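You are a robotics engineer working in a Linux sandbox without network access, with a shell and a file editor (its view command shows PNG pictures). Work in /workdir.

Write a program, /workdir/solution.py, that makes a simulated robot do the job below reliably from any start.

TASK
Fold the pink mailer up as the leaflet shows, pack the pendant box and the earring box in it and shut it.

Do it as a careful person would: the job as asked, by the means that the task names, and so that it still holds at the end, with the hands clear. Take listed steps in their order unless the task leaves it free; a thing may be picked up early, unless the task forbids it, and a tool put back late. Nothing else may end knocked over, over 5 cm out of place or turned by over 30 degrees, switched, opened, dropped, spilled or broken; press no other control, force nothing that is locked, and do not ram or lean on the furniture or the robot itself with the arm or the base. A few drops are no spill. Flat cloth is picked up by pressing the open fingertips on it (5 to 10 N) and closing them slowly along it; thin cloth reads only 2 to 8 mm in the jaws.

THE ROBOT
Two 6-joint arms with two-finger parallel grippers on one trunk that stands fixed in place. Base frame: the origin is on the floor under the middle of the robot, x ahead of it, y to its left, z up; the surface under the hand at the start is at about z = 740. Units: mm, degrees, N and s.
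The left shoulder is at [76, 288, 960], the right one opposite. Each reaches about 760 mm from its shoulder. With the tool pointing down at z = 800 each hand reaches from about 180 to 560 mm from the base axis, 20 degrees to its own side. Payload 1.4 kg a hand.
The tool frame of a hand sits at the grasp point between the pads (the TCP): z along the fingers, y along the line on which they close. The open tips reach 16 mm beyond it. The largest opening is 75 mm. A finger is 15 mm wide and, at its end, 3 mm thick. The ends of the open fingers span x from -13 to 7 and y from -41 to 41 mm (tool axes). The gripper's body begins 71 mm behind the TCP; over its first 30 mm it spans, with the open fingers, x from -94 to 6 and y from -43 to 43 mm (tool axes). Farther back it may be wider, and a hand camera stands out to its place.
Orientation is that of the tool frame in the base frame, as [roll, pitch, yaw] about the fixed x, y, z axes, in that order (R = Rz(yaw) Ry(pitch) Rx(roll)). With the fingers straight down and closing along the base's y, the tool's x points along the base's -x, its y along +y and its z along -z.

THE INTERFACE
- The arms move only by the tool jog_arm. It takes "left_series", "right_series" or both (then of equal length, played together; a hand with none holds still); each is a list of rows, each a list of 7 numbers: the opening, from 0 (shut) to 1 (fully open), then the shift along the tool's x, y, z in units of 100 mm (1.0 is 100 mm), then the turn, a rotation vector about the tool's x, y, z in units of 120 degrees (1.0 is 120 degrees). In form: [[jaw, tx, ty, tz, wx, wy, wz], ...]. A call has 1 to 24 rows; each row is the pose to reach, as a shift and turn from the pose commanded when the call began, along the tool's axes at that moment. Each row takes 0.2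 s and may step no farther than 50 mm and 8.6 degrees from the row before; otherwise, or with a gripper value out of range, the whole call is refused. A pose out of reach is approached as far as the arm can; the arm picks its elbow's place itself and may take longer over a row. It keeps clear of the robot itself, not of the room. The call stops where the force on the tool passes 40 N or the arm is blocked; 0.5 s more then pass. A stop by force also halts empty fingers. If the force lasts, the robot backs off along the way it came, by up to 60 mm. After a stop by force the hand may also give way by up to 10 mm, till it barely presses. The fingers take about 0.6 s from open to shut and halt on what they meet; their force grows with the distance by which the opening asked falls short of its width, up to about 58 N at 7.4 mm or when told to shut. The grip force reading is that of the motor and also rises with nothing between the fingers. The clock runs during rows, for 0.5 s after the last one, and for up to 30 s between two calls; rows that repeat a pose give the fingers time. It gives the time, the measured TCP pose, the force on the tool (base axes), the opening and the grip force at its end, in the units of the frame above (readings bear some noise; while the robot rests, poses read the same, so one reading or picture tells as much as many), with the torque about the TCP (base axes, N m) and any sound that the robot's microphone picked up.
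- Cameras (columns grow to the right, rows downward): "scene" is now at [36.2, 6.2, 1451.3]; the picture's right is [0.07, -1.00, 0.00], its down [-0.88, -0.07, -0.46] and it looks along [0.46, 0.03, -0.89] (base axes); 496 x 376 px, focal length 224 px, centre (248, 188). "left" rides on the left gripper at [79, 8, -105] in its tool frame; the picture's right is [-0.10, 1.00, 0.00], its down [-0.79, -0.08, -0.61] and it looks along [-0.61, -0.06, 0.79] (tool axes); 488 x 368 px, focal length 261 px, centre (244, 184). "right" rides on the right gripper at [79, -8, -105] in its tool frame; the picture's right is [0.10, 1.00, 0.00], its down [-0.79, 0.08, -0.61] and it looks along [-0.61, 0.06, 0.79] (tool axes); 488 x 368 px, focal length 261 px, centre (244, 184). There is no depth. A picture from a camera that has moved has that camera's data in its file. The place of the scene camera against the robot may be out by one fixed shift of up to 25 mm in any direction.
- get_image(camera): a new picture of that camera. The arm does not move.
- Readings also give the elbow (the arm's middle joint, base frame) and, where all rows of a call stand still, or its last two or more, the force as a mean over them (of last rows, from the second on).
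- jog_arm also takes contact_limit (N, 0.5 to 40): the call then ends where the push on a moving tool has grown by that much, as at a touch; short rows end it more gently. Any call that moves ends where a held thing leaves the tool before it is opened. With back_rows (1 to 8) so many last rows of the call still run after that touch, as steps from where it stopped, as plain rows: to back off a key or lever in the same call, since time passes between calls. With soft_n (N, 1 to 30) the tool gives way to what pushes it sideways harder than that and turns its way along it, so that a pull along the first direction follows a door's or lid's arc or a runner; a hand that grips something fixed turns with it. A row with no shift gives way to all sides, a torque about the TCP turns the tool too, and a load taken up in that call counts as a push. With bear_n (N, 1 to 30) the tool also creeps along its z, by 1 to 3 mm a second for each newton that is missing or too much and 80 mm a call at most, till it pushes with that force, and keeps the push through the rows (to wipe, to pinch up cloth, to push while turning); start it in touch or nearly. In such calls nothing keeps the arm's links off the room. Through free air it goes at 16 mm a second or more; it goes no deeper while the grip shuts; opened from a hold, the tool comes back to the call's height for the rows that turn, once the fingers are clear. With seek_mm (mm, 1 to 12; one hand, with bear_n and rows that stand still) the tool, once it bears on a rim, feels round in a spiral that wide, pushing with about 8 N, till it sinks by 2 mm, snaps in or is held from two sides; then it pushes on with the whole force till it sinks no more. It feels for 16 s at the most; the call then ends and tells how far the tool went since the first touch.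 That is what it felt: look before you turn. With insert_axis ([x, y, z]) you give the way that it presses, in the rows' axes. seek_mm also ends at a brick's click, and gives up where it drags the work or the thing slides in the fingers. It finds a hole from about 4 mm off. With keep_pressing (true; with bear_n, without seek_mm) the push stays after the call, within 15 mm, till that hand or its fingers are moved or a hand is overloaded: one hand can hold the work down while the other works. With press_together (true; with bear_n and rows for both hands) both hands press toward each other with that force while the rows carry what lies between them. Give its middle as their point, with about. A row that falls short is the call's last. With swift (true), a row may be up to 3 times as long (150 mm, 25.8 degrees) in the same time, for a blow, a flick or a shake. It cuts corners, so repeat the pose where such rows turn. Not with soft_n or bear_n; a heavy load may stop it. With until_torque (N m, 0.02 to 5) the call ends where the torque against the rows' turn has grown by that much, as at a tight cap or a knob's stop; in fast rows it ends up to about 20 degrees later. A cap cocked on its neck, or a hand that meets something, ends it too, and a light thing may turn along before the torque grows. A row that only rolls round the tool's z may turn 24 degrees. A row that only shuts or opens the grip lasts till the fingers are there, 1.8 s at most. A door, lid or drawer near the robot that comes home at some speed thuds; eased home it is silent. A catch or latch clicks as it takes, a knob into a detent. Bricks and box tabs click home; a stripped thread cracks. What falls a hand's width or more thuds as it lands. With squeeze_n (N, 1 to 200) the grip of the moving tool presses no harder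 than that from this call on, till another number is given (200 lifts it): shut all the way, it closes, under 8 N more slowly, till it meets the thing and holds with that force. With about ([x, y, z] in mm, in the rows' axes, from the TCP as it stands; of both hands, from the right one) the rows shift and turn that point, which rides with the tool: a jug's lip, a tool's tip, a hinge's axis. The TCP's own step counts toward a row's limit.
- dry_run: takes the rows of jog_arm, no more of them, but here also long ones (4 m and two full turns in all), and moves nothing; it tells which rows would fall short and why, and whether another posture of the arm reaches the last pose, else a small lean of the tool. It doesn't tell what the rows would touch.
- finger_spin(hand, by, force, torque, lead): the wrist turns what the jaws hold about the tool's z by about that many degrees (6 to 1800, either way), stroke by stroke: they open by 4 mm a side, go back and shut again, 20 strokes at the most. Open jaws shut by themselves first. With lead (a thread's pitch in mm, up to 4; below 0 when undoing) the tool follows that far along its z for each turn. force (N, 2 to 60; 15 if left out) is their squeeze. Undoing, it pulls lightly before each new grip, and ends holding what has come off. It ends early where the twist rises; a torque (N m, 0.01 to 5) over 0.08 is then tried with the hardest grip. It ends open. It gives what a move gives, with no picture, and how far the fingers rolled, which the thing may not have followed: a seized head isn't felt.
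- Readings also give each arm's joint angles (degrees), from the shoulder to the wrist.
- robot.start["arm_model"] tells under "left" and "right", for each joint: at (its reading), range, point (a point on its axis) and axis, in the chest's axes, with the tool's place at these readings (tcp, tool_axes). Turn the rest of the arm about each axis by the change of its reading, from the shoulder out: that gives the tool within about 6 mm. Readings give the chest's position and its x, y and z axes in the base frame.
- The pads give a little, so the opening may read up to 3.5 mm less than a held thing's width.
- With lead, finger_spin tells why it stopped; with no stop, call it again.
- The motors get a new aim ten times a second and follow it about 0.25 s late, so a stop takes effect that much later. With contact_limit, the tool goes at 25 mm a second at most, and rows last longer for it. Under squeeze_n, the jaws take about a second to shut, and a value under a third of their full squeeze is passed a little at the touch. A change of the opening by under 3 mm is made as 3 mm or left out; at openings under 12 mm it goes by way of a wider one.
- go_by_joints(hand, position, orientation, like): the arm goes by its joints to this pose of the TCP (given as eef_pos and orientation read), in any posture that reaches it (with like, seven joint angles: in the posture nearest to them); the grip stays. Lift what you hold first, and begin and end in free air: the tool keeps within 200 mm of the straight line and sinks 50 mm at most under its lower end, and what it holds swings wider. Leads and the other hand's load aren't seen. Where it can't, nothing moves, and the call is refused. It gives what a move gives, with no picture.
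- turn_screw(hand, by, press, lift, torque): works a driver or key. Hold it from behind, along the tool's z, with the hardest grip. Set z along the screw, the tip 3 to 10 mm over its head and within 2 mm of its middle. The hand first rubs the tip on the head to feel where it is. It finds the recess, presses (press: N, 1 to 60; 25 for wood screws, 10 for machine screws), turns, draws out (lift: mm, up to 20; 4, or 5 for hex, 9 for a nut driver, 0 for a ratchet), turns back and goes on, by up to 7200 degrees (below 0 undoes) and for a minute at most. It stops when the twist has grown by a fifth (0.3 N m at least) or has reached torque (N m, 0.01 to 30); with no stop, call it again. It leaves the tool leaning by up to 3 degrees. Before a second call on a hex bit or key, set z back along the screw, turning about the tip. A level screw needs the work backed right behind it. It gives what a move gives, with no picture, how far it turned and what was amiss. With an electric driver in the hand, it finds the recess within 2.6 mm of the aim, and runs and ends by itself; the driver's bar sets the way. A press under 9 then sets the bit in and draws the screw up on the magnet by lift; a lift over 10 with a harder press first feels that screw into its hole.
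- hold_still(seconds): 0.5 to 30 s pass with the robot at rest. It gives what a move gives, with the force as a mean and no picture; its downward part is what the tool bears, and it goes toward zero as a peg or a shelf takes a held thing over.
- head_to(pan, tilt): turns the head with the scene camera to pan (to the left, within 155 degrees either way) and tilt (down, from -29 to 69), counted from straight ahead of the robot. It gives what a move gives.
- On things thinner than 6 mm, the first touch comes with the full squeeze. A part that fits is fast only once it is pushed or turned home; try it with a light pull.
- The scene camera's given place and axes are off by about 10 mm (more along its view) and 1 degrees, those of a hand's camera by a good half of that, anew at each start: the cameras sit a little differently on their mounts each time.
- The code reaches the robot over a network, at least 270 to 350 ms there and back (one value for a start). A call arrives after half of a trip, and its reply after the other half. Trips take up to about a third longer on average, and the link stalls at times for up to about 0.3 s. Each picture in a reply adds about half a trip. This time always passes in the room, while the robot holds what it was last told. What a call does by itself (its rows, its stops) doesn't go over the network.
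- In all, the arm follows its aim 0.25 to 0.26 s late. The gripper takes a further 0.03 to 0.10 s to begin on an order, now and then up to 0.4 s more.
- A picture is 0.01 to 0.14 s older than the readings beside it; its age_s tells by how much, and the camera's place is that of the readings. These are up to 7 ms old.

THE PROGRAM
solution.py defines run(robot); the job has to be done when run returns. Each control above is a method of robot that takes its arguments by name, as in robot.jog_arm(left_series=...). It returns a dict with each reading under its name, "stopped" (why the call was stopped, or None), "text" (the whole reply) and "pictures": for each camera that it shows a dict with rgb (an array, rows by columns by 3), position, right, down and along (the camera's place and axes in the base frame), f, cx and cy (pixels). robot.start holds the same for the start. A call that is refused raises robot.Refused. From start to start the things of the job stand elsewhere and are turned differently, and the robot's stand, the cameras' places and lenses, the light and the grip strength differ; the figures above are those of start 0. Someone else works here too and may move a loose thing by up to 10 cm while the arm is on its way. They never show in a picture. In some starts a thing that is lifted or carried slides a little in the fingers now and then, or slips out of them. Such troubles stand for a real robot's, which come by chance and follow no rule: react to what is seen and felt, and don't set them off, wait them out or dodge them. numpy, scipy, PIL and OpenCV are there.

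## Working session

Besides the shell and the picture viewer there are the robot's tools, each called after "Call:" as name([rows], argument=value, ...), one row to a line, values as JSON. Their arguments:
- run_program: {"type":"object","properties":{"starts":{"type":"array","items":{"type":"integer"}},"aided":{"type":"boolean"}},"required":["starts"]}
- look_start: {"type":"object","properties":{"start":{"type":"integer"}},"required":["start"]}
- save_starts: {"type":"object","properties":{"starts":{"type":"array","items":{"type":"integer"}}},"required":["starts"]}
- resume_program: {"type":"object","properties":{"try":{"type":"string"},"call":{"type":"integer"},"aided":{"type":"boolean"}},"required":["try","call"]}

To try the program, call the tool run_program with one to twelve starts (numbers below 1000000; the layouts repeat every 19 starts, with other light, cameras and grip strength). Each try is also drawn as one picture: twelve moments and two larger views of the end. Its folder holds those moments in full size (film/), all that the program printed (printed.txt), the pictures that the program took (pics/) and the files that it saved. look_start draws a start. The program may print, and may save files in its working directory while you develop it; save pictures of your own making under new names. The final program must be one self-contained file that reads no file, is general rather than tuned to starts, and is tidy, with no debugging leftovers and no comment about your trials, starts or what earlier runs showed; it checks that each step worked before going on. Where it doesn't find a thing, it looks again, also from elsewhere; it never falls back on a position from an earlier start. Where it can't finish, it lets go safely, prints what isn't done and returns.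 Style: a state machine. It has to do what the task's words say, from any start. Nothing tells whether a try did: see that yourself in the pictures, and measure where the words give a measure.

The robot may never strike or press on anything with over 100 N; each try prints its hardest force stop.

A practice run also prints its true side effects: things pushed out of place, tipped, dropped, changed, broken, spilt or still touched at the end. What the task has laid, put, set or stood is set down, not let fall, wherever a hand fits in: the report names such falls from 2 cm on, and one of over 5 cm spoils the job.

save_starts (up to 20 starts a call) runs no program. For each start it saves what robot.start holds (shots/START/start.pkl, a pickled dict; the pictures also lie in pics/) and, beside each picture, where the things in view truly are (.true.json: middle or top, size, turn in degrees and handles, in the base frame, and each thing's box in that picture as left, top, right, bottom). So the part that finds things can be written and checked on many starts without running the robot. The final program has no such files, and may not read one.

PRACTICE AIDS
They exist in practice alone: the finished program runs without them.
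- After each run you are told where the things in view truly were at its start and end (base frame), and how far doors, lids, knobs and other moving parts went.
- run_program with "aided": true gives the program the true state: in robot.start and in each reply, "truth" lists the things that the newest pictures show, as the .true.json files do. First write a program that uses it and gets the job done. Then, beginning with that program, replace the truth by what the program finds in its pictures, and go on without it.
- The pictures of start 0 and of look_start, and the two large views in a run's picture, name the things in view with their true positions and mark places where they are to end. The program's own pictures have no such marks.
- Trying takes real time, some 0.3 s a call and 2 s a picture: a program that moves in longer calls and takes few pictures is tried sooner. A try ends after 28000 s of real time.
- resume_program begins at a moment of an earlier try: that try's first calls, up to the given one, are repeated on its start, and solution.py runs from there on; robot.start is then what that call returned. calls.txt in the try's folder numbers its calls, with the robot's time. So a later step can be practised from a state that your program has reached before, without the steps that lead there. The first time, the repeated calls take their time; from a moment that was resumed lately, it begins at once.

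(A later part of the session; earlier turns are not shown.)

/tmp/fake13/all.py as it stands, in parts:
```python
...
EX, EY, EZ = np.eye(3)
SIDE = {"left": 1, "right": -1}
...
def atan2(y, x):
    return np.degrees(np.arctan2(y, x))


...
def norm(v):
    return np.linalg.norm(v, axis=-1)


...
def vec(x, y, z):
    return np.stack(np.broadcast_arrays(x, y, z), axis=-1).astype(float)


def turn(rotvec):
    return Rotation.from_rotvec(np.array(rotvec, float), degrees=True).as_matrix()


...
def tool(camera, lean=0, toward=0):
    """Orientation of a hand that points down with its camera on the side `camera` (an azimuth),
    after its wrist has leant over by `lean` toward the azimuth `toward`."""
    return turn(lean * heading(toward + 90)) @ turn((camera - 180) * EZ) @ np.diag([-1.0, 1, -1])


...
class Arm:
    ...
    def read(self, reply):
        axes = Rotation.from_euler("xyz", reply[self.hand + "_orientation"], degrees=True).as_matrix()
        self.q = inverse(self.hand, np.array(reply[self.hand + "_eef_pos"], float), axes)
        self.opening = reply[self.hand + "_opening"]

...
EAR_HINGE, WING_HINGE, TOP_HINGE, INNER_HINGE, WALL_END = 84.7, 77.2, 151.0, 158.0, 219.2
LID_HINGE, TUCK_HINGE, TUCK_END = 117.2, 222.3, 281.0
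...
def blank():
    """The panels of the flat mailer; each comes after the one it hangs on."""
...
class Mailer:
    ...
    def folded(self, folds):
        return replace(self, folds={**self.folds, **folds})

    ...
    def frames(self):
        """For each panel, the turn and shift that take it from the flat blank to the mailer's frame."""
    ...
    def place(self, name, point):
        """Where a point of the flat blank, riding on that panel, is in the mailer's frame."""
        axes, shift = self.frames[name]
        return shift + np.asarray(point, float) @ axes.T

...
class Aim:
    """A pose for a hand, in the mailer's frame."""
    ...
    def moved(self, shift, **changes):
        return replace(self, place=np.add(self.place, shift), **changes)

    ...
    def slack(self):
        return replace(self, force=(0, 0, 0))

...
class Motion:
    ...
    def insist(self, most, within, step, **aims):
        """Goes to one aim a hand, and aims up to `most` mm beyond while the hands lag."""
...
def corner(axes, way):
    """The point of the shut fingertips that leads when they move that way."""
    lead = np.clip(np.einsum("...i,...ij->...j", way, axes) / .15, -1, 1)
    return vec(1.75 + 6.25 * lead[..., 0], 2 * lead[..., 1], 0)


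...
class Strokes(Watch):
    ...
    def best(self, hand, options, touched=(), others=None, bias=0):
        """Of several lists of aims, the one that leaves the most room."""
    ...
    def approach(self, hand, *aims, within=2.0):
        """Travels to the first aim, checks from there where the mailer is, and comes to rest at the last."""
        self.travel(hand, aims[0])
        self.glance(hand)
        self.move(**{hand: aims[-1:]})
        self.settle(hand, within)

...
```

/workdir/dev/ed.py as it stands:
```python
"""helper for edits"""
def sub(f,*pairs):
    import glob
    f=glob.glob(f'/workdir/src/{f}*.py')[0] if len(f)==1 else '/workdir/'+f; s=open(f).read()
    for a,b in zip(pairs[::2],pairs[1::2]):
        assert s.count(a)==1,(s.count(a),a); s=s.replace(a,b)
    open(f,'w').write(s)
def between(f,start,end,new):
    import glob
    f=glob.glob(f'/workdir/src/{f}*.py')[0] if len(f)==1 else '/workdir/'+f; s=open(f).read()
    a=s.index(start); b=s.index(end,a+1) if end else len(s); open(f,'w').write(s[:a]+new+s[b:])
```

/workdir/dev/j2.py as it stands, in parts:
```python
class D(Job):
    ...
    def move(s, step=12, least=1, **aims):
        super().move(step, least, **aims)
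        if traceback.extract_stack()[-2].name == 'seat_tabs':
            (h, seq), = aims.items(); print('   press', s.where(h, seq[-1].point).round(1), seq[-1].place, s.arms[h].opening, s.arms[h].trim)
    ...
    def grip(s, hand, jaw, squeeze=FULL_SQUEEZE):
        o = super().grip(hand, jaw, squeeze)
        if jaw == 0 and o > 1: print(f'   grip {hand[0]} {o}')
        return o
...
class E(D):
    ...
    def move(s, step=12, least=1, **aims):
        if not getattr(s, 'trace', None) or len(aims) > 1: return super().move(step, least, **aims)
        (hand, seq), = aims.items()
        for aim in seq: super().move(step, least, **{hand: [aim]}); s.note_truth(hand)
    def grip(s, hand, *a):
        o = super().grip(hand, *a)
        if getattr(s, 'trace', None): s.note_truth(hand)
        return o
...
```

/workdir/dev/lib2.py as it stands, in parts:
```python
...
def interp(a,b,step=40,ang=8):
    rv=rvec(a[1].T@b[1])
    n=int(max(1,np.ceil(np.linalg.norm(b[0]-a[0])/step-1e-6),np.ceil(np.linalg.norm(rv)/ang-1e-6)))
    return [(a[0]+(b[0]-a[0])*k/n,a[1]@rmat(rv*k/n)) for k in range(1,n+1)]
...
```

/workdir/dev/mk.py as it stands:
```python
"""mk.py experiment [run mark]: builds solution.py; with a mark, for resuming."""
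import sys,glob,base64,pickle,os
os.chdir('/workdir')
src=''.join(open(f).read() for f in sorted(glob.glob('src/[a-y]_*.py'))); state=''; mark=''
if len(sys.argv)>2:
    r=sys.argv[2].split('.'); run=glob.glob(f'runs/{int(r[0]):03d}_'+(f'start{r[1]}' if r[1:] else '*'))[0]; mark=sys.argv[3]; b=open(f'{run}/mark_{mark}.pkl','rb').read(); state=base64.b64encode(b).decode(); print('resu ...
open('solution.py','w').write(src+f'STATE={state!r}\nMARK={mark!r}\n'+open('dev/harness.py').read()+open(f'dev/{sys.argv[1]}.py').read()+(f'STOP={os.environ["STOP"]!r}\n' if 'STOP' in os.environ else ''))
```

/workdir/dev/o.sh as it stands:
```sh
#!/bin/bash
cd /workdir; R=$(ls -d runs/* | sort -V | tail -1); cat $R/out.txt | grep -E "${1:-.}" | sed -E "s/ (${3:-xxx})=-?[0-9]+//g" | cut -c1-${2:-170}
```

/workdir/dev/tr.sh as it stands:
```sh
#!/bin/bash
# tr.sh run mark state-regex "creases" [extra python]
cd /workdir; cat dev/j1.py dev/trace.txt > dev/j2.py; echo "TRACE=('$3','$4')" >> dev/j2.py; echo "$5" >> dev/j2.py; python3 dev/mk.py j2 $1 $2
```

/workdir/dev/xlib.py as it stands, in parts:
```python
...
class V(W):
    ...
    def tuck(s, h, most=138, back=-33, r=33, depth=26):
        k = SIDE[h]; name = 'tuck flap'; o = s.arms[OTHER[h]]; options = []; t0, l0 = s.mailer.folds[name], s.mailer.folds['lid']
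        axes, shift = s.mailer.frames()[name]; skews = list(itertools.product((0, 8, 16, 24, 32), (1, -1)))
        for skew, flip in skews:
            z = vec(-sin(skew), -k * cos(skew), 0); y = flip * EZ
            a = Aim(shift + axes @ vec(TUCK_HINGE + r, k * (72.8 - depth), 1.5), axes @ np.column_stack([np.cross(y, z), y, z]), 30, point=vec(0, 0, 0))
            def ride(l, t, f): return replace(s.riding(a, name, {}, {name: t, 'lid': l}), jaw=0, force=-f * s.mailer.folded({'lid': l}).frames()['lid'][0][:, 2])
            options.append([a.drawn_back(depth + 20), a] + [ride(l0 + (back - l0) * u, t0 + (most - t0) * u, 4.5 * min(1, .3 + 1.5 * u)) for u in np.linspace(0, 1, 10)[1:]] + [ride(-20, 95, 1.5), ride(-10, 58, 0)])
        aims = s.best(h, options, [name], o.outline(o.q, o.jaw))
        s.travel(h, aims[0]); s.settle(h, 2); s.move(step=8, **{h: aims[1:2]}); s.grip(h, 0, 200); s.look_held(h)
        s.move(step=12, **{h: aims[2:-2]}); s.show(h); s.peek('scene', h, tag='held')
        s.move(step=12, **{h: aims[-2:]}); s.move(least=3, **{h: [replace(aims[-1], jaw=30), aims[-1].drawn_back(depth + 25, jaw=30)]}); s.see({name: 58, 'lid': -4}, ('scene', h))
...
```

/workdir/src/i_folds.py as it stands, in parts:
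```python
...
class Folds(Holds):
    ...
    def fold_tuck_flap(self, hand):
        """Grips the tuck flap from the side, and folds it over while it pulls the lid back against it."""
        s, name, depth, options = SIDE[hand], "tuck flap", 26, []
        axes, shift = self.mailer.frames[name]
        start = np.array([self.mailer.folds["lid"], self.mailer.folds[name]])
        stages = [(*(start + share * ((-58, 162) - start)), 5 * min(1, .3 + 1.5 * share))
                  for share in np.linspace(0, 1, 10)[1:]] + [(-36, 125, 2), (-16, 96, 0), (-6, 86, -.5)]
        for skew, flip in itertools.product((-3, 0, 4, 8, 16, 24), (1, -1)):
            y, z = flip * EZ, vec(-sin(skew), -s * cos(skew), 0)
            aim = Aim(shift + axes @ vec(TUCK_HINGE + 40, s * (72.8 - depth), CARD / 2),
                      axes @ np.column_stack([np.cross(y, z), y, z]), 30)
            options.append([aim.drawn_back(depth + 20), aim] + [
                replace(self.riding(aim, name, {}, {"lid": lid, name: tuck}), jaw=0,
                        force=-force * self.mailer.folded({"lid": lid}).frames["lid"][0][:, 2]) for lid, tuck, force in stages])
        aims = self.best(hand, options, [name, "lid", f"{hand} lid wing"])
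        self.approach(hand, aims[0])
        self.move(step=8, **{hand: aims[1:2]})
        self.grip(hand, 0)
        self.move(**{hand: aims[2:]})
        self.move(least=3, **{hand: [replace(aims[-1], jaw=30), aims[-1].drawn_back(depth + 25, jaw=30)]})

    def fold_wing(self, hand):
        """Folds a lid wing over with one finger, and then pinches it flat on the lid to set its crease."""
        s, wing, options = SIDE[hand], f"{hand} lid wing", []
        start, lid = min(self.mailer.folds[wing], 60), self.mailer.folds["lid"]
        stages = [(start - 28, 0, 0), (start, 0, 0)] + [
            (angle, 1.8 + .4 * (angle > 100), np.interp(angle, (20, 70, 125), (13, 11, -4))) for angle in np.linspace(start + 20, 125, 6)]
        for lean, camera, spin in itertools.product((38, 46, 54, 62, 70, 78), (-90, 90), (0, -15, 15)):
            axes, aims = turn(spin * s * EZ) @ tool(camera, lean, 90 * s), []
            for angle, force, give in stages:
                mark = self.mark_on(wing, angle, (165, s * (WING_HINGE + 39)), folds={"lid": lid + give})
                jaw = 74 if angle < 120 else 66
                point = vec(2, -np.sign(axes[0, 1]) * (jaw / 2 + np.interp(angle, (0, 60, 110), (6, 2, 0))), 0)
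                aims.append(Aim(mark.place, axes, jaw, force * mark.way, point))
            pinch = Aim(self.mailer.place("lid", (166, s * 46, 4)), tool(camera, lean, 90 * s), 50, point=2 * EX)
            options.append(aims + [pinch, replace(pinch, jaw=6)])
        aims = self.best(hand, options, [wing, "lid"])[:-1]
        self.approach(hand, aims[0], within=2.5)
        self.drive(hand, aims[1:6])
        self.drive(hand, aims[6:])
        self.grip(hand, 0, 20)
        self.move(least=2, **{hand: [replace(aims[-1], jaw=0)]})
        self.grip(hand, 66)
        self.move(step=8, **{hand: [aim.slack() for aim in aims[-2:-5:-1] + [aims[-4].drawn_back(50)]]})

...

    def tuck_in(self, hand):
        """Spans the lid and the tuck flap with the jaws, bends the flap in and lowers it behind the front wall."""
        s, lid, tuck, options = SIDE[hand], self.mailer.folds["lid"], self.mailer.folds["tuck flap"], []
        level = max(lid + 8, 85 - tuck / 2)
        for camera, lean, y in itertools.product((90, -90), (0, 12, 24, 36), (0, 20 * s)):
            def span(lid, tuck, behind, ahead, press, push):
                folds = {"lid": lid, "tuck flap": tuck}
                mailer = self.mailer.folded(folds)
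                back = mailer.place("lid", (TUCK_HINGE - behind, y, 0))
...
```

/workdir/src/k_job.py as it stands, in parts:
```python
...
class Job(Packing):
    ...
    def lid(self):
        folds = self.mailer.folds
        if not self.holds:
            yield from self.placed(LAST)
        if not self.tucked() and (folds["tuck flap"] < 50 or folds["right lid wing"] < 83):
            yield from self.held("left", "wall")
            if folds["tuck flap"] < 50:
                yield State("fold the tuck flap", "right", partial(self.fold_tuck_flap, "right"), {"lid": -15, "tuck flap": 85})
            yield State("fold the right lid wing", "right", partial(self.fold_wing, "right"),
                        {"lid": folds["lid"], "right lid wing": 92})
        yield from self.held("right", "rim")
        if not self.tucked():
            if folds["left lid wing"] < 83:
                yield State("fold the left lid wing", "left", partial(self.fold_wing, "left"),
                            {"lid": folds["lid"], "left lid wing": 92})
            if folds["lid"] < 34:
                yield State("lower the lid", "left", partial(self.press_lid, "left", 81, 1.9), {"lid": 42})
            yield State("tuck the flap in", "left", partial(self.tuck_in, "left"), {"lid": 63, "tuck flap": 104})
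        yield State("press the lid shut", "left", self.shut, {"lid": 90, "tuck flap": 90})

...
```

Call:
resume_program(try="116_start13", call=561, aided=true)

```text
start 13: the program ran to its end; ended at 1508 s after 128 calls; force stops 0; side effects: mailer right roll is still touched; picture: runs/118_start13/film.png
truly, at the start (base frame, mm): pink mailer middle [338.0, 166.0, 741.0], turned -113.0 degrees; pendant box middle [403.0, -161.0, 757.0], turned 126.0 degrees; pink mailer inside top [342.0, 164.0, 743.0], turned -113.0 degrees; earring box middle [487.0, -99.0, 757.0], turned 126.0 degrees; pink mailer front wall middle [260.0, 200.0, 741.0], turned to 0.0 degrees (shut 90.0, open 0.0); pink mailer left outer wall middle [386.0, 276.0, 741.0], turned to -0.0 degrees (shut 90.0, open 0.0); pink mailer left front ear middle [304.0, 299.0, 741.0], turned to -0.0 degrees (shut 90.0, open 0.0); pink mailer back wall middle [417.0, 132.0, 741.0], turned to -0.0 degrees (shut 90.0, open 0.0); pink mailer left wall top middle [400.0, 308.0, 741.0], turned to 0.0 degrees (shut 90.0, open 0.0); pink mailer left back ear middle [459.0, 232.0, 741.0], turned to 0.0 degrees (shut 90.0, open 0.0); pink mailer right front ear middle [218.0, 100.0, 741.0], turned to -0.0 degrees (shut 90.0, open 0.0); pink mailer right outer wall middle [291.0, 56.0, 741.0], turned to -0.0 degrees (shut 90.0, open 0.0); pink mailer left inner wall middle [414.0, 339.0, 741.0], turned to 0.0 degrees (shut 90.0, open 0.0); pink mailer right back ear middle [372.0, 33.0, 741.0], turned to 0.0 degrees (shut 90.0, open 0.0); pink mailer right wall top middle [277.0, 24.0, 741.0], turned to 0.0 degrees (shut 90.0, open 0.0); pink mailer lid middle [494.0, 98.0, 741.0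], turned to -0.0 degrees (shut 90.0, open 0.0)
truly, at the end (base frame, mm): pink mailer middle [414.0, 123.0, 741.0], turned -86.0 degrees; pendant box middle [420.0, 154.0, 752.0], turned 95.0 degrees; pink mailer right wall top middle [420.0, 39.0, 805.0], turned to 82.1 degrees (shut 90.0, open 0.0); pink mailer right lid wing middle [419.0, 49.0, 828.0], turned to 95.6 degrees (shut 90.0, open 0.0); pink mailer right outer wall middle [420.0, 35.0, 773.0], turned to 90.4 degrees (shut 90.0, open 0.0); pink mailer right inner wall middle [419.0, 42.0, 774.0], turned to 97.2 degrees (shut 90.0, open 0.0); pink mailer lid middle [432.0, 124.0, 843.0], turned to 41.8 degrees (shut 90.0, open 0.0); pink mailer front wall middle [360.0, 120.0, 773.0], turned to 89.3 degrees (shut 90.0, open 0.0); pink mailer tuck flap middle [375.0, 121.0, 863.0], turned to 87.1 degrees (shut 90.0, open 0.0); pink mailer back wall middle [468.0, 127.0, 773.0], turned to 90.9 degrees (shut 90.0, open 0.0); pink mailer left lid wing middle [410.0, 201.0, 827.0], turned to 88.8 degrees (shut 90.0, open 0.0); order board middle [443.0, -131.0, 744.0], turned 126.0 degrees; pink mailer left inner wall middle [409.0, 205.0, 774.0], turned to 96.3 degrees (shut 90.0, open 0.0); pink mailer left wall top middle [409.0, 208.0, 805.0], turned to 83.0 degrees (shut 90.0, open 0.0); pink mailer left outer wall middle [409.0, 212.0, 773.0], turned to 89.6 degrees (shut 90.0, open 0.0); mailer leaflet middle [792.0, 195.0, 873.0], turned -81.0 degrees
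truly, parts that move: pink mailer front wall turns from 90 (shut) to 0 (open) degrees: 0 at the start, 0 to 89.8 on the way, 89.3 at the end; pink mailer left outer wall turns from 90 (shut) to 0 (open) degrees: -0 at the start, -0 to 89.6 on the way, 89.6 at the end; pink mailer left front ear turns from 90 (shut) to 0 (open) degrees: -0 at the start, -0 to -0 on the way, -0 at the end; pink mailer back wall turns from 90 (shut) to 0 (open) degrees: -0 at the start, -0 to 91.2 on the way, 90.9 at the end; pink mailer left wall top turns from 90 (shut) to 0 (open) degrees: 0 at the start, 0 to 83 on the way, 83 at the end; pink mailer left back ear turns from 90 (shut) to 0 (open) degrees: 0 at the start, 0 to 89.5 on the way, 89.5 at the end; pink mailer right front ear turns from 90 (shut) to 0 (open) degrees: -0 at the start, -0 to -0 on the way, -0 at the end; pink mailer right outer wall turns from 90 (shut) to 0 (open) degrees: -0 at the start, -0 to 90.4 on the way, 90.4 at the end
```

```bash
cd /workdir && dev/o.sh . 200
```

```text
34 fold the left lid wing [call 561 t 1320 cpu 0]
plan l cost [0 0 0 0 0 0 0 2 7 7] lean 46 to 105 cam -75
glance 0.000/25 at [414. 109. 2.] off [-2.7 -3. 0.4]
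grip l 7.2
look 0.000/49 0.000/45 at [413. 112. 2.] off [-2.6 -0.6 -0.4] L=-20 tf=87(83) lw=92(87) rw=100(97)
35 lower the lid [call 583 t 1362 cpu 2]
plan l cost [2 1 0 0 0] lean 24 to 100 cam -179
lag -1.3
look 0.000/30 0.000/32 at [414. 111. 2.] off [-1.3 -2. 0.1] L=41 tf=76 lw=92(89) rw=100(97)
36 tuck the flap in [call 593 t 1388 cpu 5]
plan l cost [0 0 0 0 0 0 0 1] lean 16 to 129 cam 88
~ 598 l tip [-5. 12. 148.] aim [-5. 12. 149.] jaw 63 m [1. 2. 0.] L=42 tf=76
~ 601 l tip [-21. 13. 128.] aim [-20. 12. 128.] jaw 63 m [1. 2. 0.] L=42 tf=76
~ 604 l tip [-28. 14. 107.] aim [-26. 12. 110.] jaw 63 m [1. 2. 0.] L=50 tf=80
~ 607 l tip [-28. 14. 107.] aim [-26. 12. 110.] jaw 63 m [1. 2. 0.] L=50 tf=80
~ 610 l tip [-23. 14. 105.] aim [-24. 12. 109.] jaw 54 m [1. 2. 0.] L=51 tf=93
~ 613 l tip [-22. 13. 109.] aim [-24. 11. 113.] jaw 54 m [1. 2. 0.] L=49 tf=93
~ 616 l tip [-17. 13. 109.] aim [-17. 12. 112.] jaw 44 m [1. 2. 0.] L=47 tf=112
~ 619 l tip [-15. 13. 112.] aim [-17. 12. 115.] jaw 44 m [1. 2. 0.] L=45 tf=111
~ 622 l tip [-14. 13. 109.] aim [-13. 12. 112.] jaw 32 m [1. 2. 0.] L=48 tf=125
~ 625 l tip [-14. 13. 112.] aim [-13. 11. 115.] jaw 32 m [1. 2. 0.] L=45 tf=124
~ 628 l tip [-22. 13. 96.] aim [-22. 12. 98.] jaw 33 m [1. 2. 0.] L=58 tf=124
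~ 631 l tip [-28. 12. 81.] aim [-29. 12. 83.] jaw 32 m [1. 2. 0.] L=69 tf=123
~ 634 l tip [-28. 13. 80.] aim [-29. 12. 83.] jaw 50 m [1. 2. 0.] L=63 tf=112
~ 637 l tip [-58. 22. 115.] aim [-58. 22. 115.] jaw 50 m [1. 2. 0.] L=42 tf=87
look 0.000/27 0.000/25 at [412. 113. 3.] off [-3.6 -0.6 0.4] L=42 tf=89 lw=92(89) rw=100(96)
37 tuck the flap in [call 641 t 1454 cpu 7]
plan l cost [0 0 0 0 0 0 0 1] lean 16 to 129 cam 88
~ 646 l tip [-7. 12. 141.] aim [-6. 12. 143.] jaw 56 m [3. 0. -0.] L=42 tf=87
~ 649 l tip [-19. 13. 122.] aim [-19. 12. 123.] jaw 56 m [3. 0. -0.] L=42 tf=87
~ 652 l tip [-25. 13. 104.] aim [-23. 12. 106.] jaw 56 m [3. 0. -0.] L=51 tf=89
~ 655 l tip [-25. 13. 104.] aim [-23. 12. 106.] jaw 56 m [3. 0. -0.] L=51 tf=89
~ 658 l tip [-23. 14. 103.] aim [-22. 12. 107.] jaw 51 m [3. 0. -0.] L=53 tf=96
~ 661 l tip [-22. 13. 105.] aim [-21. 11. 110.] jaw 51 m [3. 0. -0.] L=52 tf=96
~ 664 l tip [-17. 15. 108.] aim [-17. 12. 112.] jaw 45 m [3. 0. -0.] L=49 tf=108
~ 667 l tip [-16. 13. 113.] aim [-18. 10. 116.] jaw 45 m [3. 0. -0.] L=46 tf=108
~ 670 l tip [-14. 14. 109.] aim [-13. 12. 112.] jaw 32 m [3. 0. -0.] L=48 tf=124
~ 673 l tip [-13. 13. 112.] aim [-13. 11. 115.] jaw 32 m [3. 0. -0.] L=47 tf=123
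~ 676 l tip [-22. 13. 96.] aim [-22. 12. 98.] jaw 32 m [3. 0. -0.] L=59 tf=123
~ 679 l tip [-29. 13. 80.] aim [-29. 12. 83.] jaw 32 m [3. 0. -0.] L=71 tf=121
~ 682 l tip [-27. 13. 81.] aim [-29. 12. 83.] jaw 51 m [3. 0. -0.] L=63 tf=111
~ 685 l tip [-57. 23. 114.] aim [-58. 22. 115.] jaw 51 m [3. 0. -0.] L=42 tf=87
look 0.000/26 0.000/30 at [413. 114. 3.] off [-1.9 0.6 0.9] L=42 tf=87 lw=92(89) rw=100(96)
38 tuck the flap in [call 689 t 1507 cpu 9]
STOPPED
END cpu 8 wall 124 calls 689
```

```bash
cd /workdir && python3 - <<'E'
exec(open('dev/ed.py').read())
between('i', "    def tuck_in", "", '''    def spanning(self, y, axes, lid, tuck, behind, ahead, press, push):
        """An aim with one fingertip on the lid and the other on the tuck flap, so many mm from their crease."""
        folds = {"lid": lid, "tuck flap": tuck}
        mailer = self.mailer.folded(folds)
        back = mailer.place("lid", (TUCK_HINGE - behind, y, 0))
        front = mailer.place("tuck flap", (TUCK_HINGE + ahead, y, 0))
        slope = turn(-atan2(back[2] - front[2], back[0] - front[0]) * EY)
        force, axes = mailer.frames["lid"][0] @ vec(-push, 0, press), slope @ axes
        return Aim((back + front) / 2, axes, norm(back - front), force, corner(axes, slope @ -EZ) * EX, folds)

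    def by_one_finger(self, aim, finger, name, folds, point, force=0):
        """The aim with only its front finger (-1) or its rear one (1) on a panel, at a point of the flat blank."""
        axes, shift = self.mailer.folded(folds).frames[name]
        tip = aim.point + finger * np.sign(aim.axes[0, 1]) * aim.jaw / 2 * EY
        return Aim(shift + axes @ point, aim.axes, aim.jaw, force * axes[:, 2], tip, folds)

    def tuck_in(self, hand):
        """Spans the lid and the tuck flap with the jaws, bends the flap in and lowers it behind the front wall."""
        s, lid, tuck, options = SIDE[hand], self.mailer.folds["lid"], self.mailer.folds["tuck flap"], []
        level = max(lid + 8, 85 - tuck / 2)
        stages = [(level, tuck + 5, 40, 40, 1, .5), (level, max(tuck + 10, 90), 38, 37, 1, 2.5), (46, 108, 35, 35, .3, 3),
                  (46, 124, 33, 33, .3, 3), (58, 124, 32, 32, 1.2, 2.5), (70, 122, 30, 30, 1.6, 1)]
        for camera, lean, y in itertools.product((90, -90), (0, 12, 24, 36), (0, 20 * s)):
            aims = [self.spanning(y, tool(camera, lean, 90 * s), *stage) for stage in stages]
            onto = [replace(self.by_one_finger(aims[0], -1, "tuck flap", {"lid": angle}, (TUCK_HINGE + 40, y, 0)), folds={})
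                    for angle in (lid - 12, lid)]
            down = [self.by_one_finger(replace(aims[-1], jaw=jaw, axes=turn(back * EY) @ aims[-1].axes), 1, "lid",
                                       {"lid": angle, "tuck flap": 90}, (TUCK_HINGE - 30, y, 0), force)
                    for jaw, back, angle, force in ((46, 10, 72, 2), (60, 25, 76, 2.5), (60, 25, 90, 5))]
            options.append(onto + aims + down)
        aims = self.best(hand, options, ["lid", "tuck flap", "front wall"])
        self.approach(hand, aims[0])
        self.move(step=6, **{hand: aims[1:3]})
        self.grip(hand, aims[2].jaw, 15)
        for aim in aims[3:6]:
            self.insist(12, 3, 3, **{hand: aim})
        self.move(step=3, least=5, **{hand: aims[6:]})
        self.move(step=8, least=3, **{hand: [aims[-1].slack(), aims[-1].slack().moved(45 * EZ)]})

''')
E
dev/tr.sh 118.13 36 "tuck" "L tf fw" "CAMS=('scene','right'); ALL=1; REPEATS=1"
```

```text
resume 118_start13 call 593
```

Call:
resume_program(try="118_start13", call=593, aided=true)

```text
start 13: the program ran to its end; ended at 1505 s after 82 calls; force stops 0; side effects: none; picture: runs/119_start13/film.png
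truly, at the start (base frame, mm): pink mailer middle [338.0, 166.0, 741.0], turned -113.0 degrees; pendant box middle [403.0, -161.0, 757.0], turned 126.0 degrees; pink mailer inside top [342.0, 164.0, 743.0], turned -113.0 degrees; earring box middle [487.0, -99.0, 757.0], turned 126.0 degrees; pink mailer front wall middle [260.0, 200.0, 741.0], turned to 0.0 degrees (shut 90.0, open 0.0); pink mailer left outer wall middle [386.0, 276.0, 741.0], turned to -0.0 degrees (shut 90.0, open 0.0); pink mailer left front ear middle [304.0, 299.0, 741.0], turned to -0.0 degrees (shut 90.0, open 0.0); pink mailer back wall middle [417.0, 132.0, 741.0], turned to -0.0 degrees (shut 90.0, open 0.0); pink mailer left wall top middle [400.0, 308.0, 741.0], turned to 0.0 degrees (shut 90.0, open 0.0); pink mailer left back ear middle [459.0, 232.0, 741.0], turned to 0.0 degrees (shut 90.0, open 0.0); pink mailer right front ear middle [218.0, 100.0, 741.0], turned to -0.0 degrees (shut 90.0, open 0.0); pink mailer right outer wall middle [291.0, 56.0, 741.0], turned to -0.0 degrees (shut 90.0, open 0.0); pink mailer left inner wall middle [414.0, 339.0, 741.0], turned to 0.0 degrees (shut 90.0, open 0.0); pink mailer right back ear middle [372.0, 33.0, 741.0], turned to 0.0 degrees (shut 90.0, open 0.0); pink mailer right wall top middle [277.0, 24.0, 741.0], turned to 0.0 degrees (shut 90.0, open 0.0); pink mailer lid middle [494.0, 98.0, 741.0], turned to -0.0 degrees (shut 90.0, open 0.0)
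truly, at the end (base frame, mm): pink mailer middle [414.0, 125.0, 741.0], turned -87.0 degrees; pendant box middle [420.0, 155.0, 752.0], turned 94.0 degrees; pink mailer right wall top middle [419.0, 39.0, 805.0], turned to 82.0 degrees (shut 90.0, open 0.0); pink mailer right lid wing middle [415.0, 49.0, 793.0], turned to 93.5 degrees (shut 90.0, open 0.0); pink mailer lid middle [416.0, 125.0, 816.0], turned to 76.5 degrees (shut 90.0, open 0.0); pink mailer right inner wall middle [419.0, 43.0, 774.0], turned to 97.3 degrees (shut 90.0, open 0.0); pink mailer right outer wall middle [420.0, 36.0, 773.0], turned to 89.6 degrees (shut 90.0, open 0.0); pink mailer tuck flap middle [364.0, 122.0, 799.0], turned to 100.3 degrees (shut 90.0, open 0.0); pink mailer front wall middle [360.0, 121.0, 773.0], turned to 89.3 degrees (shut 90.0, open 0.0); pink mailer back wall middle [468.0, 128.0, 773.0], turned to 90.9 degrees (shut 90.0, open 0.0); pink mailer left wall top middle [409.0, 210.0, 805.0], turned to 83.0 degrees (shut 90.0, open 0.0); pink mailer left lid wing middle [406.0, 202.0, 793.0], turned to 89.1 degrees (shut 90.0, open 0.0); pink mailer left inner wall middle [410.0, 206.0, 774.0], turned to 96.3 degrees (shut 90.0, open 0.0); pink mailer left outer wall middle [409.0, 213.0, 773.0], turned to 89.6 degrees (shut 90.0, open 0.0); order board middle [443.0, -131.0, 744.0], turned 126.0 degrees; mailer leaflet middle [792.0, 195.0, 873.0], turned -81.0 degrees
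truly, parts that move: pink mailer front wall turns from 90 (shut) to 0 (open) degrees: 0 at the start, 0 to 89.8 on the way, 89.3 at the end; pink mailer left outer wall turns from 90 (shut) to 0 (open) degrees: -0 at the start, -0 to 89.6 on the way, 89.6 at the end; pink mailer left front ear turns from 90 (shut) to 0 (open) degrees: -0 at the start, -0 to 89.5 on the way, 89.5 at the end; pink mailer back wall turns from 90 (shut) to 0 (open) degrees: -0 at the start, -0 to 91.2 on the way, 90.9 at the end; pink mailer left wall top turns from 90 (shut) to 0 (open) degrees: 0 at the start, 0 to 83 on the way, 83 at the end; pink mailer left back ear turns from 90 (shut) to 0 (open) degrees: 0 at the start, 0 to 89.5 on the way, 89.5 at the end; pink mailer right front ear turns from 90 (shut) to 0 (open) degrees: -0 at the start, -0 to -0 on the way, -0 at the end; pink mailer right outer wall turns from 90 (shut) to 0 (open) degrees: -0 at the start, -0 to 90.4 on the way, 89.6 at the end
```

```bash
cd /workdir && dev/o.sh . 200
```

```text
36 tuck the flap in [call 593 t 1388 cpu 0]
plan l cost [0 0 0 0 0 0 0 0 0 0 0] lean 30 to 125 cam 82
~ 599 l tip [-5. 13. 149.] aim [-5. 13. 150.] jaw 63 m [2. 2. 0.] fw=90 L=42 tf=76
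~ 602 l tip [-21. 13. 129.] aim [-20. 13. 130.] jaw 63 m [2. 2. 0.] fw=90 L=42 tf=76
~ 605 l tip [-28. 13. 109.] aim [-26. 13. 112.] jaw 63 m [2. 2. 0.] fw=90 L=50 tf=80
~ 608 l tip [-28. 13. 109.] aim [-26. 13. 112.] jaw 63 m [2. 2. 0.] fw=90 L=50 tf=80
~ 611 l tip [-23. 15. 107.] aim [-24. 13. 111.] jaw 54 m [2. 2. 0.] fw=90 L=50 tf=93
~ 614 l tip [-22. 13. 111.] aim [-24. 11. 114.] jaw 54 m [2. 2. 0.] fw=90 L=48 tf=93
~ 617 l tip [-17. 14. 111.] aim [-17. 13. 114.] jaw 42 m [2. 2. 0.] fw=90 L=47 tf=112
~ 620 l tip [-15. 14. 114.] aim [-18. 12. 116.] jaw 42 m [2. 2. 0.] fw=90 L=45 tf=112
~ 623 l tip [-16. 14. 110.] aim [-14. 13. 114.] jaw 34 m [2. 2. 0.] fw=90 L=48 tf=123
~ 626 l tip [-16. 14. 112.] aim [-12. 11. 116.] jaw 34 m [2. 2. 0.] fw=90 L=47 tf=123
~ 629 l tip [-14. 14. 112.] aim [-11. 10. 118.] jaw 34 m [2. 2. 0.] fw=90 L=46 tf=124
~ 632 l tip [-21. 13. 99.] aim [-23. 13. 99.] jaw 33 m [2. 2. 0.] fw=90 L=56 tf=126
~ 635 l tip [-29. 13. 82.] aim [-30. 13. 84.] jaw 32 m [2. 2. 0.] fw=90 L=69 tf=124
~ 638 l tip [-36. 13. 81.] aim [-38. 13. 80.] jaw 47 m [2. 2. 0.] fw=90 L=69 tf=104
~ 641 l tip [-48. 14. 77.] aim [-48. 13. 79.] jaw 59 m [2. 2. 0.] fw=90 L=76 tf=101
~ 644 l tip [-53. 15. 58.] aim [-51. 13. 61.] jaw 59 m [2. 2. 0.] fw=89 L=91 tf=88
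~ 647 l tip [-54. 15. 57.] aim [-51. 13. 61.] jaw 59 m [2. 2. 0.] fw=89 L=91 tf=88
~ 650 l tip [-50. 12. 106.] aim [-51. 13. 106.] jaw 59 m [2. 2. 0.] fw=89 L=89 tf=91
look 0.002/26 0.005/31 at [413. 110. 3.] off [-2.1 -3.8 0.8] L=78(76) tf=100 lw=92(89) rw=100(94)
37 press the lid shut [call 654 t 1461 cpu 2]
plan l cost [0 0 0 0 0] lean 12 to -160 cam -165
lag -2.6
look 0.001/31 0.002/29 0.004/28 at [414. 112. 2.] off [-1.1 -1.2 0.1] L=88(77) tf=87(100) lw=92(89) rw=100(94)
38 let go [call 667 t 1490 cpu 6]
look 0.000/27 0.000/28 at [412. 114. 2.] off [-2.7 -1.1 0.1] L=78 tf=95(100) lw=92(89) rw=100(94)
39 hold the right rim [call 675 t 1504 cpu 7]
STOPPED
END cpu 7 wall 76 calls 675
```

```bash
cd /workdir && for f in runs/105_start*/out.txt runs/110_start*/out.txt; do grep -q "folded, packed" $f && { echo $f; grep -A4 "tuck the flap" $f | grep look | cut -c40-; grep -A12 "press the lid" $f | grep look | cut -c40-; }; done | cut -c1-110
```

```text
runs/105_start0/out.txt
. 112. 2.] off [-1.3 1.3 -0. ] L=79 tf=106(98) lw=103(96) rw=96
] off [-0.4 0.8 0.3] L=83(91) tf=91(88) lw=101(96) rw=96
] off [-2.3 0.1 0.4] L=85(91) tf=91(88) lw=101(96) rw=96
runs/105_start1/out.txt
] off [-1.1 2.6 0.1] L=79 tf=107(99) lw=100(96) rw=97
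] off [-1.2 0.3 0.1] L=74(91) tf=111(88) lw=99(96) rw=97
] off [-0.2 1.6 0.1] L=83(91) tf=91(88) lw=99(96) rw=97
] off [-1.5 0.1 -0. ] L=85(91) tf=91(88) lw=99(96) rw=97
runs/105_start11/out.txt
. 115. 2.] off [-0.3 0.2 0.6] L=79 tf=92(99) lw=96 rw=102(96)
] off [-0.1 -2.7 0.3] L=90 tf=85(88) lw=96 rw=102(96)
] off [-1.9 -1.4 0.2] L=85(91) tf=91(88) lw=96 rw=102(96)
runs/105_start2/out.txt
. 116. 2.] off [0.6 3.6 0. ] L=59(78) tf=103(99) lw=97 rw=100(94)
] off [1.9 2.3 0. ] L=89 tf=86 lw=97 rw=100(94)
] off [-0.9 1.2 0.1] L=85(91) tf=90 lw=97 rw=100(94)
runs/105_start9/out.txt
] off [-0.2 0.2 0.1] L=81 tf=93(97) lw=97 rw=101(96)
] off [1. 0.8 0.1] L=87(91) tf=87 lw=97 rw=101(96)
] off [-2. 2. 0.5] L=85(91) tf=91(88) lw=97 rw=101(96)
runs/110_start15/out.txt
. 117. 3.] off [-0.4 2.2 0.1] L=78 tf=112(100) lw=96 rw=100(96)
] off [1. 1.5 0.3] L=87(91) tf=87 lw=96 rw=100(96)
] off [-1. 1.7 -0. ] L=85(91) tf=91 lw=96 rw=100(96)
runs/110_start17/out.txt
] off [-2.3 -2.4 0.5] L=78 tf=105(99) lw=96 rw=100(94)
] off [-0.6 -3. 0.3] L=86(91) tf=87 lw=96 rw=100(94)
] off [-3.1 -1.5 0.2] L=85(91) tf=90 lw=96 rw=100(94)
runs/110_start18/out.txt
.] off [1.3 2.6 0.3] L=78 tf=110(99) lw=96 rw=99(95)
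.] off [0.8 1.1 0.4] L=89 tf=88 lw=96 rw=99(95)
.] off [-0.6 2.5 0.3] L=85(91) tf=91(88) lw=96 rw=99(95)
runs/110_start8/out.txt
] off [-0.2 0.9 0.2] L=76(79) tf=108(98) lw=104(96) rw=97
] off [-0.2 -0.2 -0.2] L=83(91) tf=89 lw=104(96) rw=97
] off [-1.8 0.9 0.3] L=85(91) tf=91(88) lw=104(96) rw=97
```

```bash
cd /workdir && python3 - <<'E'
exec(open('dev/ed.py').read())
sub('i', "np.interp(angle, (20, 70, 125), (13, 11, -4))", "np.interp(angle, (42, 125), (7, -2))", "(165, s * (WING_HINGE + 39))", "(167, s * (WING_HINGE + 40))",
"((-58, 162) - start)), 5 * min", "((-33, 138) - start)), 4.5 * min", "[(-36, 125, 2), (-16, 96, 0), (-6, 86, -.5)]", "[(-20, 95, 1.5), (-10, 62, 0)]",
"(-3, 0, 4, 8, 16, 24)", "(0, 8, 16, 24, 32)", "TUCK_HINGE + 40, s * (72.8", "TUCK_HINGE + 33, s * (72.8",
"level = max(lid + 8, 85 - tuck / 2)", "level = max(lid + 8, 84 - tuck / 2)",
"""(level, tuck + 5, 40, 40, 1, .5), (level, max(tuck + 10, 90), 38, 37, 1, 2.5), (46, 108, 35, 35, .3, 3),
                  (46, 124, 33, 33, .3, 3), (58, 124, 32, 32, 1.2, 2.5), (70, 122, 30, 30, 1.6, 1)]""",
"""(level, tuck + 5, 35, 43, 1, .5), (level - 2, 86, 34, 39, 1, 3), (47, 106, 33, 36, .3, 3.5),
                  (46, 122, 32, 33, .3, 3.5), (58, 122, 32, 32, 1.2, 3), (70, 122, 30, 30, 1.6, 1.5)]""",
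"(TUCK_HINGE + 40, y, 0)), folds={})", "(TUCK_HINGE + 43, y, 0)), folds={})")
sub('k', '{"lid": -15, "tuck flap": 85}', '{"lid": -6, "tuck flap": 57}', '"left", 81, 1.9), {"lid": 42}', '"left", 84, 1.9), {"lid": 45}', 'folds["lid"] < 34', 'folds["lid"] < 36',
'{"lid": 63, "tuck flap": 104}', '{"lid": 88, "tuck flap": 90}')
E
dev/tr.sh 110.13 36 "tuck" "L tf fw" "CAMS=('scene','right'); ALL=1; REPEATS=1"
```

```text
resume 110_start13 call 550
```

Call:
resume_program(try="110_start13", call=550, aided=true)

```text
start 13: the program ran to its end; ended at 1497 s after 87 calls; force stops 0; side effects: none; picture: runs/120_start13/film.png
truly, at the start (base frame, mm): pink mailer middle [338.0, 166.0, 741.0], turned -113.0 degrees; pendant box middle [403.0, -161.0, 757.0], turned 126.0 degrees; pink mailer inside top [342.0, 164.0, 743.0], turned -113.0 degrees; earring box middle [487.0, -99.0, 757.0], turned 126.0 degrees; pink mailer front wall middle [260.0, 200.0, 741.0], turned to 0.0 degrees (shut 90.0, open 0.0); pink mailer left outer wall middle [386.0, 276.0, 741.0], turned to -0.0 degrees (shut 90.0, open 0.0); pink mailer left front ear middle [304.0, 299.0, 741.0], turned to -0.0 degrees (shut 90.0, open 0.0); pink mailer back wall middle [417.0, 132.0, 741.0], turned to -0.0 degrees (shut 90.0, open 0.0); pink mailer left wall top middle [400.0, 308.0, 741.0], turned to 0.0 degrees (shut 90.0, open 0.0); pink mailer left back ear middle [459.0, 232.0, 741.0], turned to 0.0 degrees (shut 90.0, open 0.0); pink mailer right front ear middle [218.0, 100.0, 741.0], turned to -0.0 degrees (shut 90.0, open 0.0); pink mailer right outer wall middle [291.0, 56.0, 741.0], turned to -0.0 degrees (shut 90.0, open 0.0); pink mailer left inner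 wall middle [414.0, 339.0, 741.0], turned to 0.0 degrees (shut 90.0, open 0.0); pink mailer right back ear middle [372.0, 33.0, 741.0], turned to 0.0 degrees (shut 90.0, open 0.0); pink mailer right wall top middle [277.0, 24.0, 741.0], turned to 0.0 degrees (shut 90.0, open 0.0); pink mailer lid middle [494.0, 98.0, 741.0], turned to -0.0 degrees (shut 90.0, open 0.0)
truly, at the end (base frame, mm): pink mailer left wall top middle [417.0, 210.0, 805.0], turned to 83.0 degrees (shut 90.0, open 0.0); pink mailer left outer wall middle [417.0, 213.0, 773.0], turned to 89.6 degrees (shut 90.0, open 0.0); pink mailer left inner wall middle [417.0, 206.0, 774.0], turned to 96.3 degrees (shut 90.0, open 0.0); pink mailer left lid wing middle [419.0, 199.0, 779.0], turned to 95.9 degrees (shut 90.0, open 0.0); pink mailer lid middle [422.0, 125.0, 802.0], turned to 91.3 degrees (shut 90.0, open 0.0); order board middle [443.0, -131.0, 744.0], turned 126.0 degrees; pink mailer front wall middle [367.0, 122.0, 773.0], turned to 89.4 degrees (shut 90.0, open 0.0); pink mailer tuck flap middle [370.0, 122.0, 772.0], turned to 88.3 degrees (shut 90.0, open 0.0); pink mailer back wall middle [474.0, 127.0, 773.0], turned to 91.0 degrees (shut 90.0, open 0.0); pink mailer right wall top middle [425.0, 40.0, 805.0], turned to 80.4 degrees (shut 90.0, open 0.0); pink mailer right inner wall middle [425.0, 43.0, 775.0], turned to 98.9 degrees (shut 90.0, open 0.0); pink mailer right outer wall middle [425.0, 36.0, 773.0], turned to 89.6 degrees (shut 90.0, open 0.0)
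truly, parts that move: pink mailer front wall turns from 90 (shut) to 0 (open) degrees: 0 at the start, 0 to 89.8 on the way, 89.4 at the end; pink mailer left outer wall turns from 90 (shut) to 0 (open) degrees: -0 at the start, -0 to 89.6 on the way, 89.6 at the end; pink mailer left front ear turns from 90 (shut) to 0 (open) degrees: -0 at the start, -0 to 89.5 on the way, 89.5 at the end; pink mailer back wall turns from 90 (shut) to 0 (open) degrees: -0 at the start, -0 to 91.1 on the way, 91 at the end; pink mailer left wall top turns from 90 (shut) to 0 (open) degrees: 0 at the start, 0 to 83 on the way, 83 at the end; pink mailer left back ear turns from 90 (shut) to 0 (open) degrees: 0 at the start, 0 to 0 on the way, 0 at the end; pink mailer right front ear turns from 90 (shut) to 0 (open) degrees: -0 at the start, -0 to -0 on the way, -0 at the end; pink mailer right outer wall turns from 90 (shut) to 0 (open) degrees: -0 at the start, -0 to 90.4 on the way, 89.6 at the end
```

```bash
cd /workdir && dev/o.sh . 200
```

```text
36 tuck the flap in [call 550 t 1364 cpu 0]
plan l cost [0 0 0 0 0 0 0 0 0 0 0] lean 30 to 125 cam 82
~ 555 l tip [-10. 13. 162.] aim [-8. 13. 163.] jaw 70 m [2. 2. -0.] fw=90 L=43 tf=52
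~ 558 l tip [-27. 13. 140.] aim [-26. 13. 141.] jaw 70 m [2. 2. -0.] fw=90 L=43 tf=52
~ 561 l tip [-38. 14. 105.] aim [-39. 13. 107.] jaw 70 m [2. 2. -0.] fw=90 L=57 tf=61
~ 564 l tip [-39. 13. 106.] aim [-39. 13. 107.] jaw 70 m [2. 2. -0.] fw=90 L=57 tf=61
~ 567 l tip [-32. 15. 100.] aim [-32. 13. 104.] jaw 55 m [2. 2. -0.] fw=90 L=58 tf=84
~ 570 l tip [-32. 14. 103.] aim [-31. 11. 106.] jaw 55 m [2. 2. -0.] fw=90 L=56 tf=84
~ 573 l tip [-24. 16. 106.] aim [-20. 13. 113.] jaw 44 m [2. 2. -0.] fw=90 L=54 tf=100
~ 576 l tip [-22. 16. 110.] aim [-16. 10. 119.] jaw 44 m [2. 2. -0.] fw=90 L=51 tf=100
~ 579 l tip [-21. 15. 113.] aim [-15. 8. 121.] jaw 44 m [2. 2. -0.] fw=90 L=50 tf=101
~ 582 l tip [-20. 15. 110.] aim [-15. 13. 114.] jaw 33 m [2. 3. -0.] fw=90 L=52 tf=115
~ 585 l tip [-19. 15. 110.] aim [-11. 11. 118.] jaw 33 m [2. 3. -0.] fw=90 L=52 tf=115
~ 588 l tip [-18. 16. 111.] aim [-7. 9. 121.] jaw 33 m [3. 3. -0.] fw=90 L=51 tf=115
~ 591 l tip [-27. 14. 95.] aim [-24. 13. 99.] jaw 33 m [2. 3. -0.] fw=90 L=63 tf=114
TEXT 592 stopped in row 10 (left hand): the held thing left the tool; the comma []
TEXT 593 stopped in row 2 (left hand): the held thing left the tool; the comman []
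~ 596 l tip [-32. 15. 81.] aim [-30. 13. 84.] jaw 33 m [6. 3. -0.] fw=90 L=73 tf=102
~ 599 l tip [-40. 16. 78.] aim [-38. 13. 80.] jaw 44 m [5. 3. -0.] fw=90 L=75 tf=101
~ 602 l tip [-53. 16. 74.] aim [-48. 13. 79.] jaw 60 m [4. 3. -0.] fw=90 L=80 tf=98
~ 605 l tip [-57. 17. 58.] aim [-51. 13. 61.] jaw 60 m [5. 3. -0.] fw=89 L=92 tf=88
~ 608 l tip [-56. 15. 57.] aim [-51. 13. 61.] jaw 60 m [5. 3. -0.] fw=89 L=92 tf=88
~ 611 l tip [-51. 13. 107.] aim [-51. 13. 106.] jaw 60 m [5. 3. -0.] fw=89 L=92 tf=88
hold off right rim [4.8 0.7 9. ]
look 0.000/31 0.000/30 at [420. 113. 2.] off [-2.1 -0.2 0.2] L=91 tf=86(88) lw=96 rw=100
37 press the lid shut [call 615 t 1440 cpu 3]
hold off right rim [-1.7 -2.8 9. ]
plan l cost [0 0 0 0 0] lean 24 to 60 cam 92
lag -2.7
hold off right rim [-3.2 -1.3 9. ]
look 0.000/32 0.000/32 at [420. 112. 2.] off [-1.6 -0.7 0.1] L=82(91) tf=91(88) lw=96 rw=100
38 let go [call 625 t 1467 cpu 6]
hold off right rim [-2.2 -2.3 9. ]
look 0.000/32 0.000/11 0.000/4 at [422. 118. 2.] off [0.5 2.8 0.5] L=87(91) tf=91(88) lw=96 rw=100(96)
39 stand clear [call 635 t 1489 cpu 8]
The mailer is folded, packed and shut.
END cpu 8 wall 82 calls 637
```

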